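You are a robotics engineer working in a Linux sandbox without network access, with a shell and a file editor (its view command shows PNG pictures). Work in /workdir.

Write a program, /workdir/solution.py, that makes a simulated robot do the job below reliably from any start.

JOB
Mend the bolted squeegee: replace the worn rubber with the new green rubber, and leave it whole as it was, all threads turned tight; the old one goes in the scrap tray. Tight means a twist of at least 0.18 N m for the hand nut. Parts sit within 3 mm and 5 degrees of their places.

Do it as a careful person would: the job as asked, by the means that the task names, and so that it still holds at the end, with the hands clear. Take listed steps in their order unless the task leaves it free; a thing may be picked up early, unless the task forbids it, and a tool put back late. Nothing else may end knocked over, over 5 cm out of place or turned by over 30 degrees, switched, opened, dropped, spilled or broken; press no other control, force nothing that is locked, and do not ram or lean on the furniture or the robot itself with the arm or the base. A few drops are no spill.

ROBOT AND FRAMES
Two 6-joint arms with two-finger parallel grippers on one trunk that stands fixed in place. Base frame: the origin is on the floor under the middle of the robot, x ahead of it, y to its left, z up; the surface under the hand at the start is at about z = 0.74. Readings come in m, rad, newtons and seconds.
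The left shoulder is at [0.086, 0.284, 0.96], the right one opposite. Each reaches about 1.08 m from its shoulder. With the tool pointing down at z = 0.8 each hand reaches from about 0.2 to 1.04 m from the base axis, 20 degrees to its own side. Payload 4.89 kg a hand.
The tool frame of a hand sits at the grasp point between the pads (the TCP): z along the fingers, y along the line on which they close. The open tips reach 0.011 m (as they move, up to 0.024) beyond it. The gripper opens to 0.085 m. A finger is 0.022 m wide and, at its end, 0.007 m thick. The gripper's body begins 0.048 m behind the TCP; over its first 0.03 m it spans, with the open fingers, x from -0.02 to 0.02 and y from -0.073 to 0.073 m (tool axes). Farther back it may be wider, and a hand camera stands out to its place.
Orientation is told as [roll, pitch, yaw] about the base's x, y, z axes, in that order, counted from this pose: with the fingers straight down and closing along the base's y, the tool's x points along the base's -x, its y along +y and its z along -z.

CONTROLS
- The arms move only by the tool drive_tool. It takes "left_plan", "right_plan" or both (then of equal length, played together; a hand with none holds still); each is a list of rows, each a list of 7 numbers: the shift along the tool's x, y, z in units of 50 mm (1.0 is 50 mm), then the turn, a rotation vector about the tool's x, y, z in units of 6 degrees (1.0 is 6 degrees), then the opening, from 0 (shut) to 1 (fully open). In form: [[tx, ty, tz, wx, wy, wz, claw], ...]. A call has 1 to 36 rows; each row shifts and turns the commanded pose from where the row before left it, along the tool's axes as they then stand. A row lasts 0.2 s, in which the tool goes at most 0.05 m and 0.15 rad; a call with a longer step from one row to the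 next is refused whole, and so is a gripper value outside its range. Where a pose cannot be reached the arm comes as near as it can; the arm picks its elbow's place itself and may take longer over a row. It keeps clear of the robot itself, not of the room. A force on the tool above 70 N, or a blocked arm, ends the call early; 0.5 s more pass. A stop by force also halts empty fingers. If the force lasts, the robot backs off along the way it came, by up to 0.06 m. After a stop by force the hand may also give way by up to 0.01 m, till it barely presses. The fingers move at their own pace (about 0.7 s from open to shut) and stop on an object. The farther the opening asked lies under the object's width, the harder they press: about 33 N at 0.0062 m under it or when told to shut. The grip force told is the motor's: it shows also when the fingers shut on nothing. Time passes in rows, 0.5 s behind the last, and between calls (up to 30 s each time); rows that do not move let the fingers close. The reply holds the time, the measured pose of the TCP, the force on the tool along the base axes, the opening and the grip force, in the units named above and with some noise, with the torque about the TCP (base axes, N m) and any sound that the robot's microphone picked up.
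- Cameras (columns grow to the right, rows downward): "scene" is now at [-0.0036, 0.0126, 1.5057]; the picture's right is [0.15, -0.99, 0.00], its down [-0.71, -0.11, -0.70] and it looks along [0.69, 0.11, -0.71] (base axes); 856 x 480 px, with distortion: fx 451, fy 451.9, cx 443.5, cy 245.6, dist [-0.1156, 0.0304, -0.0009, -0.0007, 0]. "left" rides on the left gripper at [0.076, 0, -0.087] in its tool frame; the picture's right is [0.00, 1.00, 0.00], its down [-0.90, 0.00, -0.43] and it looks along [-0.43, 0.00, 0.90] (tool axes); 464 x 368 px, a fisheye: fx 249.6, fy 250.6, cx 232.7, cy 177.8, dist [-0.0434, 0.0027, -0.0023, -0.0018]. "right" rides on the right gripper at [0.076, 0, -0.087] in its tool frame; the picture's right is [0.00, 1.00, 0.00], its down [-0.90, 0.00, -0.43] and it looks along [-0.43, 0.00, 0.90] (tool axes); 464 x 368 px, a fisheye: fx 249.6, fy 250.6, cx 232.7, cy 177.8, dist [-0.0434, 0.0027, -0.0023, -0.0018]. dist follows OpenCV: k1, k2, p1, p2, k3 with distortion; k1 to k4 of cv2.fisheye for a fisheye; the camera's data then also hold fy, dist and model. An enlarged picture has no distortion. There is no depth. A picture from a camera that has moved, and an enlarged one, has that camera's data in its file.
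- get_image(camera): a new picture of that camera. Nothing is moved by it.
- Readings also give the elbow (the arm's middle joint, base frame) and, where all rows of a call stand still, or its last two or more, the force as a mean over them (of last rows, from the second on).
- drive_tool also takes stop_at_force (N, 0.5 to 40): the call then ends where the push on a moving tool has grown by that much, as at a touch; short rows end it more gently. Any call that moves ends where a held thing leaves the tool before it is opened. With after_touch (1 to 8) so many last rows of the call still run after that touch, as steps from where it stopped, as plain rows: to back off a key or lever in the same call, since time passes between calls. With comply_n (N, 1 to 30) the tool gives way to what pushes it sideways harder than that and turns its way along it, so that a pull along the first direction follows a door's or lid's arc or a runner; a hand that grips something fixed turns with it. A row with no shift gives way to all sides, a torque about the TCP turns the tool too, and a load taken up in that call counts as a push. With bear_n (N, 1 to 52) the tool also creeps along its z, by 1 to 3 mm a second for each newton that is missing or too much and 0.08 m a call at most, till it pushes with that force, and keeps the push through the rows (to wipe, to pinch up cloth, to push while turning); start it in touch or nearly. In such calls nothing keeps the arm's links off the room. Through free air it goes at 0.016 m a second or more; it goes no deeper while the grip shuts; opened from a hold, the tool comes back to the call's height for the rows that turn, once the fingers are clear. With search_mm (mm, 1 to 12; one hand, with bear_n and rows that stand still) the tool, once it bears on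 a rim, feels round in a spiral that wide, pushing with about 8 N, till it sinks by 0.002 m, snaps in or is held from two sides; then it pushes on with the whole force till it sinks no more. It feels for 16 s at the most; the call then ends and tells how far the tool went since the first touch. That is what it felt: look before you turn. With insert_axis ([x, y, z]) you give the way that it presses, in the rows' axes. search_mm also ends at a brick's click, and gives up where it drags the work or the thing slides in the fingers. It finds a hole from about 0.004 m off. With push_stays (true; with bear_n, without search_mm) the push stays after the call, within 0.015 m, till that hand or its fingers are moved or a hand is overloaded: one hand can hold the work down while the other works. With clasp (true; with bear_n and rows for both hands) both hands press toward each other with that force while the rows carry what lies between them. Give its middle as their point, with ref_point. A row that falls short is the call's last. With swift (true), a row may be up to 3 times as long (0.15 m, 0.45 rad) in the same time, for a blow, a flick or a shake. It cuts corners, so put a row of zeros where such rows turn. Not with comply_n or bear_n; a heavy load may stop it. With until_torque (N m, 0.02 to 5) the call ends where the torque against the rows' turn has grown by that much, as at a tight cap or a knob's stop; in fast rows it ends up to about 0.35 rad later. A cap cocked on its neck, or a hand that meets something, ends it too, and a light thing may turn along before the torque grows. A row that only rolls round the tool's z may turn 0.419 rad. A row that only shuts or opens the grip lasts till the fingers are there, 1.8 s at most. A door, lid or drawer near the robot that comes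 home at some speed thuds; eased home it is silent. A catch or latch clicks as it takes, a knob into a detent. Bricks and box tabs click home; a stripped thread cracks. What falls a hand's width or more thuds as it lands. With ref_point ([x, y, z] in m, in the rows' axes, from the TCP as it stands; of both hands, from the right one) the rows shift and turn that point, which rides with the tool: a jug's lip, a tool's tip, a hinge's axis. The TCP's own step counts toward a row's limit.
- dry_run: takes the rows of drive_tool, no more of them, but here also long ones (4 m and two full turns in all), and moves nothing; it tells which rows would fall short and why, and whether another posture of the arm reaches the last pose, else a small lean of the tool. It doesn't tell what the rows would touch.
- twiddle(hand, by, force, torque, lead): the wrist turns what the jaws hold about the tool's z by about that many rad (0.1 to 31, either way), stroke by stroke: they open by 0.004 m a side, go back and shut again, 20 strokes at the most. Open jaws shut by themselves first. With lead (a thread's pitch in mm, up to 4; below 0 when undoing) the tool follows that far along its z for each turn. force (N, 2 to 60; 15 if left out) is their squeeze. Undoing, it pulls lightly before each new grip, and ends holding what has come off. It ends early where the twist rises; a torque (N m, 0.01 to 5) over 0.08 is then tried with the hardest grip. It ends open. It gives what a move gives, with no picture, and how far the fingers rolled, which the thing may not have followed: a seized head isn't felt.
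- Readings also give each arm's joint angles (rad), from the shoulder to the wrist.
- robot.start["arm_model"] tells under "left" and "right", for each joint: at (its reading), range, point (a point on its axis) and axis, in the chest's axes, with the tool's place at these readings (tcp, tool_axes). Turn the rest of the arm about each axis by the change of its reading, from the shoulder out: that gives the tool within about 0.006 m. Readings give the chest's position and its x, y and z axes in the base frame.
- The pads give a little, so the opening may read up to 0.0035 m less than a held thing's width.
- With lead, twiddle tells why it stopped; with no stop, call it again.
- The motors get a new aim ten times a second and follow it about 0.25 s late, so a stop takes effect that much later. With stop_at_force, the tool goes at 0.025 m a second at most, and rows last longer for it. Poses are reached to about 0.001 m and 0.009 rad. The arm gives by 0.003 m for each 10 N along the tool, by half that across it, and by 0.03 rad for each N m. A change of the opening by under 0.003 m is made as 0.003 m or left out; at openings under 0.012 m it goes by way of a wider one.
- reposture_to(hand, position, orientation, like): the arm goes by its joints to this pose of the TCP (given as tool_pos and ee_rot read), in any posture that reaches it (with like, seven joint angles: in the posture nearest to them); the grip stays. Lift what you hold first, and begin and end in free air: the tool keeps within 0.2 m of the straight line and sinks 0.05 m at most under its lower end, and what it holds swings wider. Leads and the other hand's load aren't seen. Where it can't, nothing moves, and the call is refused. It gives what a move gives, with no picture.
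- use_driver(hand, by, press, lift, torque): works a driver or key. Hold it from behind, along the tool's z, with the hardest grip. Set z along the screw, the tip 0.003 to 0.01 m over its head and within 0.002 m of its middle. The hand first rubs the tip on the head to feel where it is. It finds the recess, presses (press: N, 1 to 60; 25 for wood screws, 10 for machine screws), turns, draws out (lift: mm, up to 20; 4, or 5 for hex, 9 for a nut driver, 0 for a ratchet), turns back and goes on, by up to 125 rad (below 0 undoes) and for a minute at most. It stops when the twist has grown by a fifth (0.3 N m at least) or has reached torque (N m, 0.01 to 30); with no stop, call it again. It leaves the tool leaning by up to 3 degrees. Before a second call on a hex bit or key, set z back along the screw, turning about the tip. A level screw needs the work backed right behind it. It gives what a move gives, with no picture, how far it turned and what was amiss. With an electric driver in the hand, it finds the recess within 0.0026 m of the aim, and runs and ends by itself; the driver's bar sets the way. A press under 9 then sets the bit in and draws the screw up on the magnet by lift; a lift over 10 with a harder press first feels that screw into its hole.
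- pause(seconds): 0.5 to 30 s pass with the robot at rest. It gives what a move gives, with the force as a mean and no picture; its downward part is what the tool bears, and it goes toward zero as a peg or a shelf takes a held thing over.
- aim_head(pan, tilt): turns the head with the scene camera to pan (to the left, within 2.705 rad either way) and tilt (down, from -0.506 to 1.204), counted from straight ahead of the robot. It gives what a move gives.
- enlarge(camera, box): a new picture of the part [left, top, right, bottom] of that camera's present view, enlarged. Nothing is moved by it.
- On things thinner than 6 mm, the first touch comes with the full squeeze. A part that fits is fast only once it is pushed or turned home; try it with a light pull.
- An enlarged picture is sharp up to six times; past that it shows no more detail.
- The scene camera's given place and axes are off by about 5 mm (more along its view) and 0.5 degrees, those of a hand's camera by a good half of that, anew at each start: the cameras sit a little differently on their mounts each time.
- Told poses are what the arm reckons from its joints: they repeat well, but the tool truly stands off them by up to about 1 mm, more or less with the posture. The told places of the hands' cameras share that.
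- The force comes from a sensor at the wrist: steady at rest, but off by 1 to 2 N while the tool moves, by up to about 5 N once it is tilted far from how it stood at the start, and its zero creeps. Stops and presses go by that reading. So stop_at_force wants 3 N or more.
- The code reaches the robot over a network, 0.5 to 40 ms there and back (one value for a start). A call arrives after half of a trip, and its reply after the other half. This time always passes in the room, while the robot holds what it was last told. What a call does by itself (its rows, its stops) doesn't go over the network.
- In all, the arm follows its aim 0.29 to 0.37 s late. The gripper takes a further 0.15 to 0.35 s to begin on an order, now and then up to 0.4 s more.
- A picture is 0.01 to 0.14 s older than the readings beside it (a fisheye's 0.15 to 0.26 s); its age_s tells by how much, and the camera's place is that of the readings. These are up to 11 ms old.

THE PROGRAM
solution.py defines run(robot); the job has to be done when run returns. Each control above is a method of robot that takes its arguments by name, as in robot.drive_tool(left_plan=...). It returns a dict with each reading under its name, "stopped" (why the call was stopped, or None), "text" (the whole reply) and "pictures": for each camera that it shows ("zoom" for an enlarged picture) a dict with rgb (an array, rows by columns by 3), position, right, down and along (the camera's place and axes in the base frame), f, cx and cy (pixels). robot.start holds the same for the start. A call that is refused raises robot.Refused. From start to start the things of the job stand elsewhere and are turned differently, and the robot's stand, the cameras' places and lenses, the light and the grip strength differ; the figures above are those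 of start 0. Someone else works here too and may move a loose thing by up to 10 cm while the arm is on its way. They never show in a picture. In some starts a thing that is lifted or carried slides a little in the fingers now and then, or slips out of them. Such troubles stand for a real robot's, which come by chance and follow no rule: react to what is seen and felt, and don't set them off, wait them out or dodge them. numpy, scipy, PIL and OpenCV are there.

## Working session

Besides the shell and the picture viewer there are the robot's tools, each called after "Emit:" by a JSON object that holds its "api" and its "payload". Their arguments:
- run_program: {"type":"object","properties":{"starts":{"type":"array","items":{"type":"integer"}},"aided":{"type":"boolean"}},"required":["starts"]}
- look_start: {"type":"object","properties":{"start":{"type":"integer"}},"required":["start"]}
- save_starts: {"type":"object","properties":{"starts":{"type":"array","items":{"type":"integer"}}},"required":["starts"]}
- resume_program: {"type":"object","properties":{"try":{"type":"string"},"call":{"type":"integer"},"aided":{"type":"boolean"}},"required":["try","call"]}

Start 0 reads:
clock: 0.0
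left_tool_pos: [0.5892, 0.3836, 1.0257]
left_ee_rot: [-0.002, 0.0, 0.0]
left_force: [0.0, 0.0, -0.1]
left_torque: [0.01, 0.0, 0.0]
left_finger_gap: 0.0851
left_grip_force: 0.1
left_joint angles: [-0.187, 0.091, 0.0, 1.78, 1.871, 1.569, -0.187]
left_elbow: [0.099, 0.4199, 1.3828]
right_tool_pos: [0.7341, -0.3195, 0.9837]
right_ee_rot: [0.0, 0.0, 0.0]
right_force: [0.0, 0.0, -0.2]
right_torque: [0.0, -0.01, 0.0]
right_finger_gap: 0.0851
right_grip_force: 0.2
right_joint angles: [-0.051, 0.471, 0.0, 1.393, 1.862, 1.571, -0.049]
right_elbow: [0.2531, -0.423, 1.3388]
chest position: [0.0001, -0.0, 0.9602]
chest axes: [[1.0, -0.0002, 0.0], [0.0002, 1.0, 0.0], [0.0, 0.0, 1.0]]
head pan, tilt: [0.152, 0.796]
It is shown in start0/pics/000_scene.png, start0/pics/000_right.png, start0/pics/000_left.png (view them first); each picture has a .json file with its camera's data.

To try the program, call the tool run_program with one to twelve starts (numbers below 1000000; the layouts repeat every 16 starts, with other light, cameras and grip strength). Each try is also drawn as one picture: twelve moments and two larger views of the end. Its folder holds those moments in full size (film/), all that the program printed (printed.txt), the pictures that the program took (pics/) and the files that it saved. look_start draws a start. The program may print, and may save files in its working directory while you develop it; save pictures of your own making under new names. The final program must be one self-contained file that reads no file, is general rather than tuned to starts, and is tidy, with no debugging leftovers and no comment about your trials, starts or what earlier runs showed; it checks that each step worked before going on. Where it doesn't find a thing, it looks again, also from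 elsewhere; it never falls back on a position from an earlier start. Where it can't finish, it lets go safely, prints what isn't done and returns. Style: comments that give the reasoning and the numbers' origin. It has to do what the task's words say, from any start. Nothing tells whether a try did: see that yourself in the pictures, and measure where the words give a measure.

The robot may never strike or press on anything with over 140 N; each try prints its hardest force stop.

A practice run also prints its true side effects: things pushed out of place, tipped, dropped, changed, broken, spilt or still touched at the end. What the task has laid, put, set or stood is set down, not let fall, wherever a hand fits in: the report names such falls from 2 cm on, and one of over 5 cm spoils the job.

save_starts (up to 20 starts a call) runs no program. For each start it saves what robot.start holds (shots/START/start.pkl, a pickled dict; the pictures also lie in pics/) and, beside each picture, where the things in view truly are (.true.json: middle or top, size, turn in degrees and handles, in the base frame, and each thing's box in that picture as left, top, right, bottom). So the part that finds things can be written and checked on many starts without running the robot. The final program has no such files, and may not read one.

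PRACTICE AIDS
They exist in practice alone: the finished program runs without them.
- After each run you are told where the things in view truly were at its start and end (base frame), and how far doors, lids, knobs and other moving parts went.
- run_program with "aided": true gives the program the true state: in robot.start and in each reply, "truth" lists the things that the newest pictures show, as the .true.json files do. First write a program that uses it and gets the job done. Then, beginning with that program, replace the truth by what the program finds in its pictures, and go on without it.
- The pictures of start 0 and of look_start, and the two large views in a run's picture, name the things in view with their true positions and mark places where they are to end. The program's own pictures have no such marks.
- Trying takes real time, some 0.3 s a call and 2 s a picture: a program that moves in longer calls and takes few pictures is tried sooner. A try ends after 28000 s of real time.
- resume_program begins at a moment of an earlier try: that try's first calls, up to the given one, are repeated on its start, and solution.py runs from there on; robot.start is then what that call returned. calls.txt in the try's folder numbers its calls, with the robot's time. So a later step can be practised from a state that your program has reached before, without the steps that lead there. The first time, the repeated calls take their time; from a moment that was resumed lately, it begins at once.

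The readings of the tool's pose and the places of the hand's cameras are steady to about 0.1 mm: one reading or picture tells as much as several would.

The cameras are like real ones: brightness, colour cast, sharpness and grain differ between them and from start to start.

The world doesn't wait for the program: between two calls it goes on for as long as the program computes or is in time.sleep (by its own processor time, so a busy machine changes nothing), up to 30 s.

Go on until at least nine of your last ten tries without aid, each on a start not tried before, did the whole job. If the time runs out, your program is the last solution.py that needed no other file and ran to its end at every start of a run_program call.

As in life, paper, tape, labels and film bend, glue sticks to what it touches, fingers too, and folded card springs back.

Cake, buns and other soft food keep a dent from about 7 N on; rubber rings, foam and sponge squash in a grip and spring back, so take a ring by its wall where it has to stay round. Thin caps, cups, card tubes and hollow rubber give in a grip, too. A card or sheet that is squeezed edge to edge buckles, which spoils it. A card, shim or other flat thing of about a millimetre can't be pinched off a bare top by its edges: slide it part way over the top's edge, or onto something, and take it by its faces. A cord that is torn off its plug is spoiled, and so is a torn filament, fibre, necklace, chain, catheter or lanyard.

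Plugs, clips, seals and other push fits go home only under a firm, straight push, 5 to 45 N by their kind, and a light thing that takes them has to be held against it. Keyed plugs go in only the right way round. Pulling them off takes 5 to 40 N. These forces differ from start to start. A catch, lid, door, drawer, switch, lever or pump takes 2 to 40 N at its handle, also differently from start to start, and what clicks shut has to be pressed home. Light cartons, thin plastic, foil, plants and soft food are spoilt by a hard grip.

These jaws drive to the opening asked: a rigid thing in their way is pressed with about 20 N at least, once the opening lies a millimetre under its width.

```bash
cd /workdir; ls -laR . | head -50; cat start0/pics/*.json; nproc; free -g; python3 -c "import sys,cv2,numpy,scipy;print(sys.version,cv2.__version__,numpy.__version__,scipy.__version__)"; pip list 2>/dev/null
```

```text
.:
total 16
drwxr-xr-x  4 agent agent 4096 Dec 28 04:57 .
drwxr-xr-x 22 root  root  4096 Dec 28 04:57 ..
drwxr-xr-x  2 agent agent 4096 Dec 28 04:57 pics
drwxr-xr-x  3 agent agent 4096 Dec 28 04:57 start0

./pics:
total 8
drwxr-xr-x 2 agent agent 4096 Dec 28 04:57 .
drwxr-xr-x 4 agent agent 4096 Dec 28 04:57 ..

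./start0:
total 12
drwxr-xr-x 3 agent agent 4096 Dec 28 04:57 .
drwxr-xr-x 4 agent agent 4096 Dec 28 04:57 ..
drwxr-xr-x 2 agent agent 4096 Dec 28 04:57 pics

./start0/pics:
total 1064
drwxr-xr-x 2 agent agent   4096 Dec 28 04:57 .
drwxr-xr-x 3 agent agent   4096 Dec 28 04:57 ..
-rw-r--r-- 1 agent agent    272 Jan  1  1970 000_left.json
-rw-r--r-- 1 agent agent 241476 Jan  1  1970 000_left.png
-rw-r--r-- 1 agent agent    273 Jan  1  1970 000_right.json
-rw-r--r-- 1 agent agent 243953 Jan  1  1970 000_right.png
-rw-r--r-- 1 agent agent    276 Jan  1  1970 000_scene.json
-rw-r--r-- 1 agent agent 578619 Jan  1  1970 000_scene.png
{"position": [0.5129, 0.3831, 1.1124], "right": [-0.0019, 1.0, -0.0005], "down": [0.9023, 0.0019, 0.431], "along": [0.431, 0.0004, -0.9023], "f": 249.6, "cx": 232.7, "cy": 177.8, "fy": 250.6, "dist": [-0.0434, 0.0027, -0.0023, -0.0018], "model": "fisheye", "age_s": 0.214}{"position": [0.6583, -0.3192, 1.0705], "right": [-0.0007, 1.0, 0.0008], "down": [0.9027, 0.0003, 0.4302], "along": [0.4302, 0.001, -0.9027], "f": 249.6, "cx": 232.7, "cy": 177.8, "fy": 250.6, "dist": [-0.0434, 0.0027, -0.0023, -0.0018], "model": "fisheye", "age_s": 0.199}{"position": [-0.0036, 0.0126, 1.5057], "right": [0.1516, -0.9884, 0.0], "down": [-0.7059, -0.1083, -0.7], "along": [0.6919, 0.1062, -0.7141], "f": 451.0, "cx": 443.5, "cy": 245.6, "fy": 451.9, "dist": [-0.1156, 0.0304, -0.0009, -0.0007, 0], "model": "radial", "age_s": 0.077}2
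               total        used        free      shared  buff/cache   available
Mem:               3           0           3           0           0           3
Swap:              0           0           0
3.13.15 (main, Aug  5 2026, 12:25:43) [GCC 15.3.0] 4.12.0 2.3.5 1.16.1
```

View /workdir/start0/pics/000_scene.png

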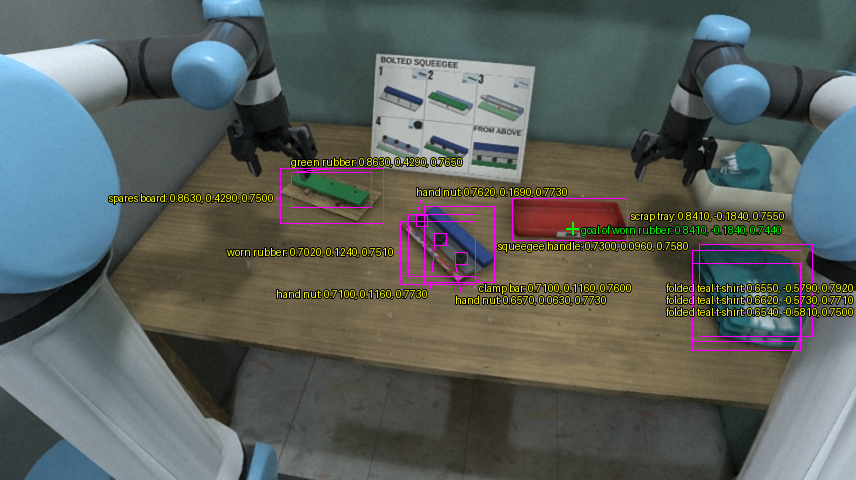

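View /workdir/start0/pics/000_right.png

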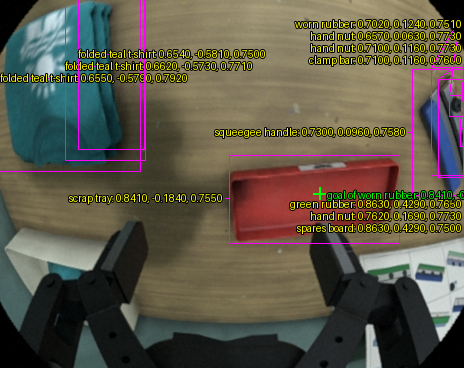

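View /workdir/start0/pics/000_left.png

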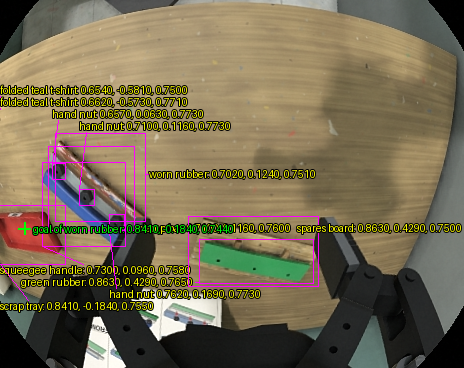

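Emit:
{"api": "save_starts", "payload": {"starts": [0,1,2,3,4,5,6,7,8,9,10,11,12,13,14,15]}}

```text
shots/0: start.pkl, pics/000_scene.true.json, pics/000_right.true.json, pics/000_left.true.json
shots/1: start.pkl, pics/000_scene.true.json, pics/000_right.true.json, pics/000_left.true.json
shots/2: start.pkl, pics/000_scene.true.json, pics/000_right.true.json, pics/000_left.true.json
shots/3: start.pkl, pics/000_scene.true.json, pics/000_right.true.json, pics/000_left.true.json
shots/4: start.pkl, pics/000_scene.true.json, pics/000_right.true.json, pics/000_left.true.json
shots/5: start.pkl, pics/000_scene.true.json, pics/000_right.true.json, pics/000_left.true.json
shots/6: start.pkl, pics/000_scene.true.json, pics/000_right.true.json, pics/000_left.true.json
shots/7: start.pkl, pics/000_scene.true.json, pics/000_right.true.json, pics/000_left.true.json
shots/8: start.pkl, pics/000_scene.true.json, pics/000_right.true.json, pics/000_left.true.json
shots/9: start.pkl, pics/000_scene.true.json, pics/000_right.true.json, pics/000_left.true.json
shots/10: start.pkl, pics/000_scene.true.json, pics/000_right.true.json, pics/000_left.true.json
shots/11: start.pkl, pics/000_scene.true.json, pics/000_right.true.json, pics/000_left.true.json
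shots/12: start.pkl, pics/000_scene.true.json, pics/000_right.true.json, pics/000_left.true.json
shots/13: start.pkl, pics/000_scene.true.json, pics/000_right.true.json, pics/000_left.true.json
shots/14: start.pkl, pics/000_scene.true.json, pics/000_right.true.json, pics/000_left.true.json
shots/15: start.pkl, pics/000_scene.true.json, pics/000_right.true.json, pics/000_left.true.json
```

```bash
cd /workdir; ls shots/0 shots/0/pics; cat shots/0/pics/000_scene.true.json; python3 -c "
import pickle
d=pickle.load(open('shots/0/start.pkl','rb'))
for k,v in d.items():
    if k=='pictures':
        for c,p in v.items(): print(c,{a:(b if a!='rgb' else b.shape) for a,b in p.items()})
    else: print(repr(k),v)
"
```

```text
shots/0:
pics
start.pkl

shots/0/pics:
000_left.json
000_left.png
000_left.true.json
000_right.json
000_right.png
000_right.true.json
000_scene.json
000_scene.png
000_scene.true.json
{"time_s": 0.0, "things": [{"name": "squeegee handle", "centre": [0.73, 0.096, 0.758], "size": [0.22, 0.091, 0.036], "yaw": -135.0, "tilt": 0, "foot_top_z": [0.74, 0.776], "box": [424, 206, 494, 282]}, {"name": "green rubber", "centre": [0.863, 0.429, 0.765], "size": [0.22, 0.05, 0.008], "yaw": -108.0, "tilt": 0, "foot_top_z": [0.761, 0.769], "box": [291, 172, 371, 207]}, {"name": "clamp bar", "centre": [0.71, 0.116, 0.76], "size": [0.22, 0.024, 0.01], "yaw": -135.0, "tilt": 0, "foot_top_z": [0.755, 0.765], "box": [408, 214, 475, 276]}, {"name": "hand nut", "centre": [0.762, 0.169, 0.773], "size": [0.026, 0.026, 0.016], "yaw": -135.0, "tilt": 0, "foot_top_z": [0.765, 0.781], "box": [416, 215, 427, 226]}, {"name": "hand nut", "centre": [0.71, 0.116, 0.773], "size": [0.026, 0.026, 0.016], "yaw": -135.0, "tilt": 0, "foot_top_z": [0.765, 0.781], "box": [434, 233, 446, 245]}, {"name":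 "hand nut", "centre": [0.657, 0.063, 0.773], "size": [0.026, 0.026, 0.016], "yaw": -135.0, "tilt": 0, "foot_top_z": [0.765, 0.781], "box": [455, 252, 467, 264]}, {"name": "worn rubber", "centre": [0.702, 0.124, 0.751], "size": [0.22, 0.05, 0.008], "yaw": -135.0, "tilt": 0, "foot_top_z": [0.747, 0.755], "box": [400, 221, 475, 284]}, {"name": "scrap tray", "top": [0.841, -0.184, 0.744], "size": [0.264, 0.104], "yaw": -84.0}, {"name": "scrap tray", "centre": [0.841, -0.184, 0.755], "size": [0.27, 0.11, 0.03], "yaw": -84.0, "tilt": 0, "foot_top_z": [0.74, 0.77], "box": [512, 198, 627, 240]}, {"name": "folded teal t-shirt", "centre": [0.655, -0.579, 0.792], "size": [0.215, 0.244, 0.021], "yaw": -90.0, "tilt": 0, "foot_top_z": [0.781, 0.802], "box": [699, 244, 812, 336]}, {"name": "folded teal t-shirt", "centre": [0.662, -0.573, 0.771], "size": [0.215, 0.244, 0.021], "yaw": -89.0, "tilt": 0, "foot_top_z": [0.759, 0.783], "box": [692, 250, 801, 341]}, {"name": "folded teal t-shirt", "centre": [0.654, -0.581, 0.75], "size": [0.215, 0.244, 0.021], "yaw": -91.0, "tilt": 0, "foot_top_z": [0.738, 0.762], "box": [692, 263, 800, 350]}, {"name": "spares board", "centre": [0.863, 0.429, 0.75], "size": [0.25, 0.12, 0.021], "yaw": -108.0, "tilt": 0, "foot_top_z": [0.74, 0.761], "box": [280, 168, 383, 223]}]}'stopped' None
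'text' clock: 0.0
left_tool_pos: [0.5892, 0.3836, 1.0257]
left_ee_rot: [-0.002, 0.0, 0.0]
left_force: [0.0, 0.0, -0.1]
left_torque: [0.01, 0.0, 0.0]
left_finger_gap: 0.0851
left_grip_force: 0.1
left_joint angles: [-0.187, 0.091, 0.0, 1.78, 1.871, 1.569, -0.187]
left_elbow: [0.099, 0.4199, 1.3828]
right_tool_pos: [0.7341, -0.3195, 0.9837]
right_ee_rot: [0.0, 0.0, 0.0]
right_force: [0.0, 0.0, -0.2]
right_torque: [0.0, -0.01, 0.0]
right_finger_gap: 0.0851
right_grip_force: 0.2
right_joint angles: [-0.051, 0.471, 0.0, 1.393, 1.862, 1.571, -0.049]
right_elbow: [0.2531, -0.423, 1.3388]
chest position: [0.0001, -0.0, 0.9602]
chest axes: [[1.0, -0.0002, 0.0], [0.0002, 1.0, 0.0], [0.0, 0.0, 1.0]]
head pan, tilt: [0.152, 0.796]
'clock' 0.0
'left_tool_pos' [0.5892, 0.3836, 1.0257]
'left_ee_rot' [-0.002, 0.0, 0.0]
'left_force' [0.0, 0.0, -0.1]
'left_torque' [0.01, 0.0, 0.0]
'left_finger_gap' 0.0851
'left_grip_force' 0.1
'left_joint angles' [-0.187, 0.091, 0.0, 1.78, 1.871, 1.569, -0.187]
'left_elbow' [0.099, 0.4199, 1.3828]
'right_tool_pos' [0.7341, -0.3195, 0.9837]
'right_ee_rot' [0.0, 0.0, 0.0]
'right_force' [0.0, 0.0, -0.2]
'right_torque' [0.0, -0.01, 0.0]
'right_finger_gap' 0.0851
'right_grip_force' 0.2
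'right_joint angles' [-0.051, 0.471, 0.0, 1.393, 1.862, 1.571, -0.049]
'right_elbow' [0.2531, -0.423, 1.3388]
'chest position' [0.0001, -0.0, 0.9602]
'chest axes' [[1.0, -0.0002, 0.0], [0.0002, 1.0, 0.0], [0.0, 0.0, 1.0]]
'head pan, tilt' [0.152, 0.796]
scene {'position': array([-0.0036,  0.0126,  1.5057]), 'right': array([ 0.1516, -0.9884,  0.    ]), 'down': array([-0.7059, -0.1083, -0.7   ]), 'along': array([ 0.6919,  0.1062, -0.7141]), 'f': 451.0, 'cx': 443.5, 'cy': 245.6, 'fy': 451.9, 'dist': array([-0.1156,  0.0304, -0.0009, -0.0007,  0.    ]), 'model': 'radial', 'age_s': 0.077, 'rgb': (480, 856, 3)}
right {'position': array([ 0.6583, -0.3192,  1.0705]), 'right': array([-7.e-04,  1.e+00,  8.e-04]), 'down': array([9.027e-01, 3.000e-04, 4.302e-01]), 'along': array([ 0.4302,  0.001 , -0.9027]), 'f': 249.6, 'cx': 232.7, 'cy': 177.8, 'fy': 250.6, 'dist': array([-0.0434,  0.0027, -0.0023, -0.0018]), 'model': 'fisheye', 'age_s': 0.199, 'rgb': (368, 464, 3)}
left {'position': array([0.5129, 0.3831, 1.1124]), 'right': array([-1.9e-03,  1.0e+00, -5.0e-04]), 'down': array([0.9023, 0.0019, 0.431 ]), 'along': array([ 4.310e-01,  4.000e-04, -9.023e-01]), 'f': 249.6, 'cx': 232.7, 'cy': 177.8, 'fy': 250.6, 'dist': array([-0.0434,  0.0027, -0.0023, -0.0018]), 'model': 'fisheye', 'age_s': 0.214, 'rgb': (368, 464, 3)}
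'arm_model' {'left': {'at': [-0.18745, 0.09023, 0.00017, 1.77971, 1.87047, 1.56957, -0.18658], 'range': [[-2.96706, 2.96706], [-1.65806, 1.95477], [0.0, 0.0], [0.03491, 2.86234], [-1.15192, 4.76475], [-2.96706, 2.96706], [-3.05433, 3.05433]], 'point': [[0.06, 0.42, 0.0], [0.0857, 0.2844, 0.0], [0.0857, 0.2844, 0.0], [0.0989, 0.4202, 0.4233], [0.4669, 0.49, 0.3078], [0.4906, 0.3653, 0.3078], [0.5889, 0.3838, 0.2078]], 'axis': [[0.0, 0.0, -1.0], [-0.1863, 0.9825, 0.0], [0.0, 0.0, 0.0], [-0.1863, 0.9825, 0.0], [0.1863, -0.9825, 0.0], [0.9825, 0.1863, 0.0006], [-0.0008, 0.0011, 1.0]], 'slides': [False, False, False, False, False, False, False], 'tcp': [0.589, 0.3836, 0.0658], 'tool_axes': [[-1.0, -0.0008, -0.0008], [-0.0008, 1.0, -0.0011], [0.0008, -0.0011, -1.0]]}, 'right': {'at': [-0.04974, 0.47089, 0.0, 1.39207, 1.86314, 1.5708, -0.04957], 'range': [[-2.96706, 2.96706], [-1.65806, 1.95477], [0.0, 0.0], [0.03491, 2.86234], [-1.15192, 4.76475], [-2.96706, 2.96706], [-3.05433, 3.05433]], 'point': [[0.06, -0.42, 0.0], [0.0669, -0.2822, 0.0], [0.0669, -0.2822, 0.0], [0.2529, -0.4226, 0.3787], [0.6279, -0.4413, 0.2658], [0.6342, -0.3144, 0.2658], [0.7341, -0.3194, 0.1658]], 'axis': [[0.0, 0.0, 1.0], [0.0497, 0.9988, 0.0], [0.0, 0.0, 0.0], [0.0497, 0.9988, 0.0], [-0.0497, -0.9988, 0.0], [-0.9988, 0.0497, 0.0], [0.0, 0.0, -1.0]], 'slides': [False, False, False, False, False, False, False], 'tcp': [0.7341, -0.3194, 0.0238], 'tool_axes': [[-1.0, 0.0002, 0.0], [0.0002, 1.0, 0.0], [0.0, 0.0, -1.0]]}}
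```

```bash
cd /workdir; mkdir -p tmp; python3 -c "
import cv2,numpy as np
for g in range(4):
    ims=[cv2.imread(f'shots/{i}/pics/000_scene.png') for i in range(g*4,g*4+4)]
    for i,im in enumerate(ims): cv2.putText(im,str(g*4+i),(10,30),0,1,(0,255,255),2)
    cv2.imwrite(f'tmp/m{g}.png',np.vstack([np.hstack(ims[:2]),np.hstack(ims[2:])]))
"
```

```text
(no output)
```

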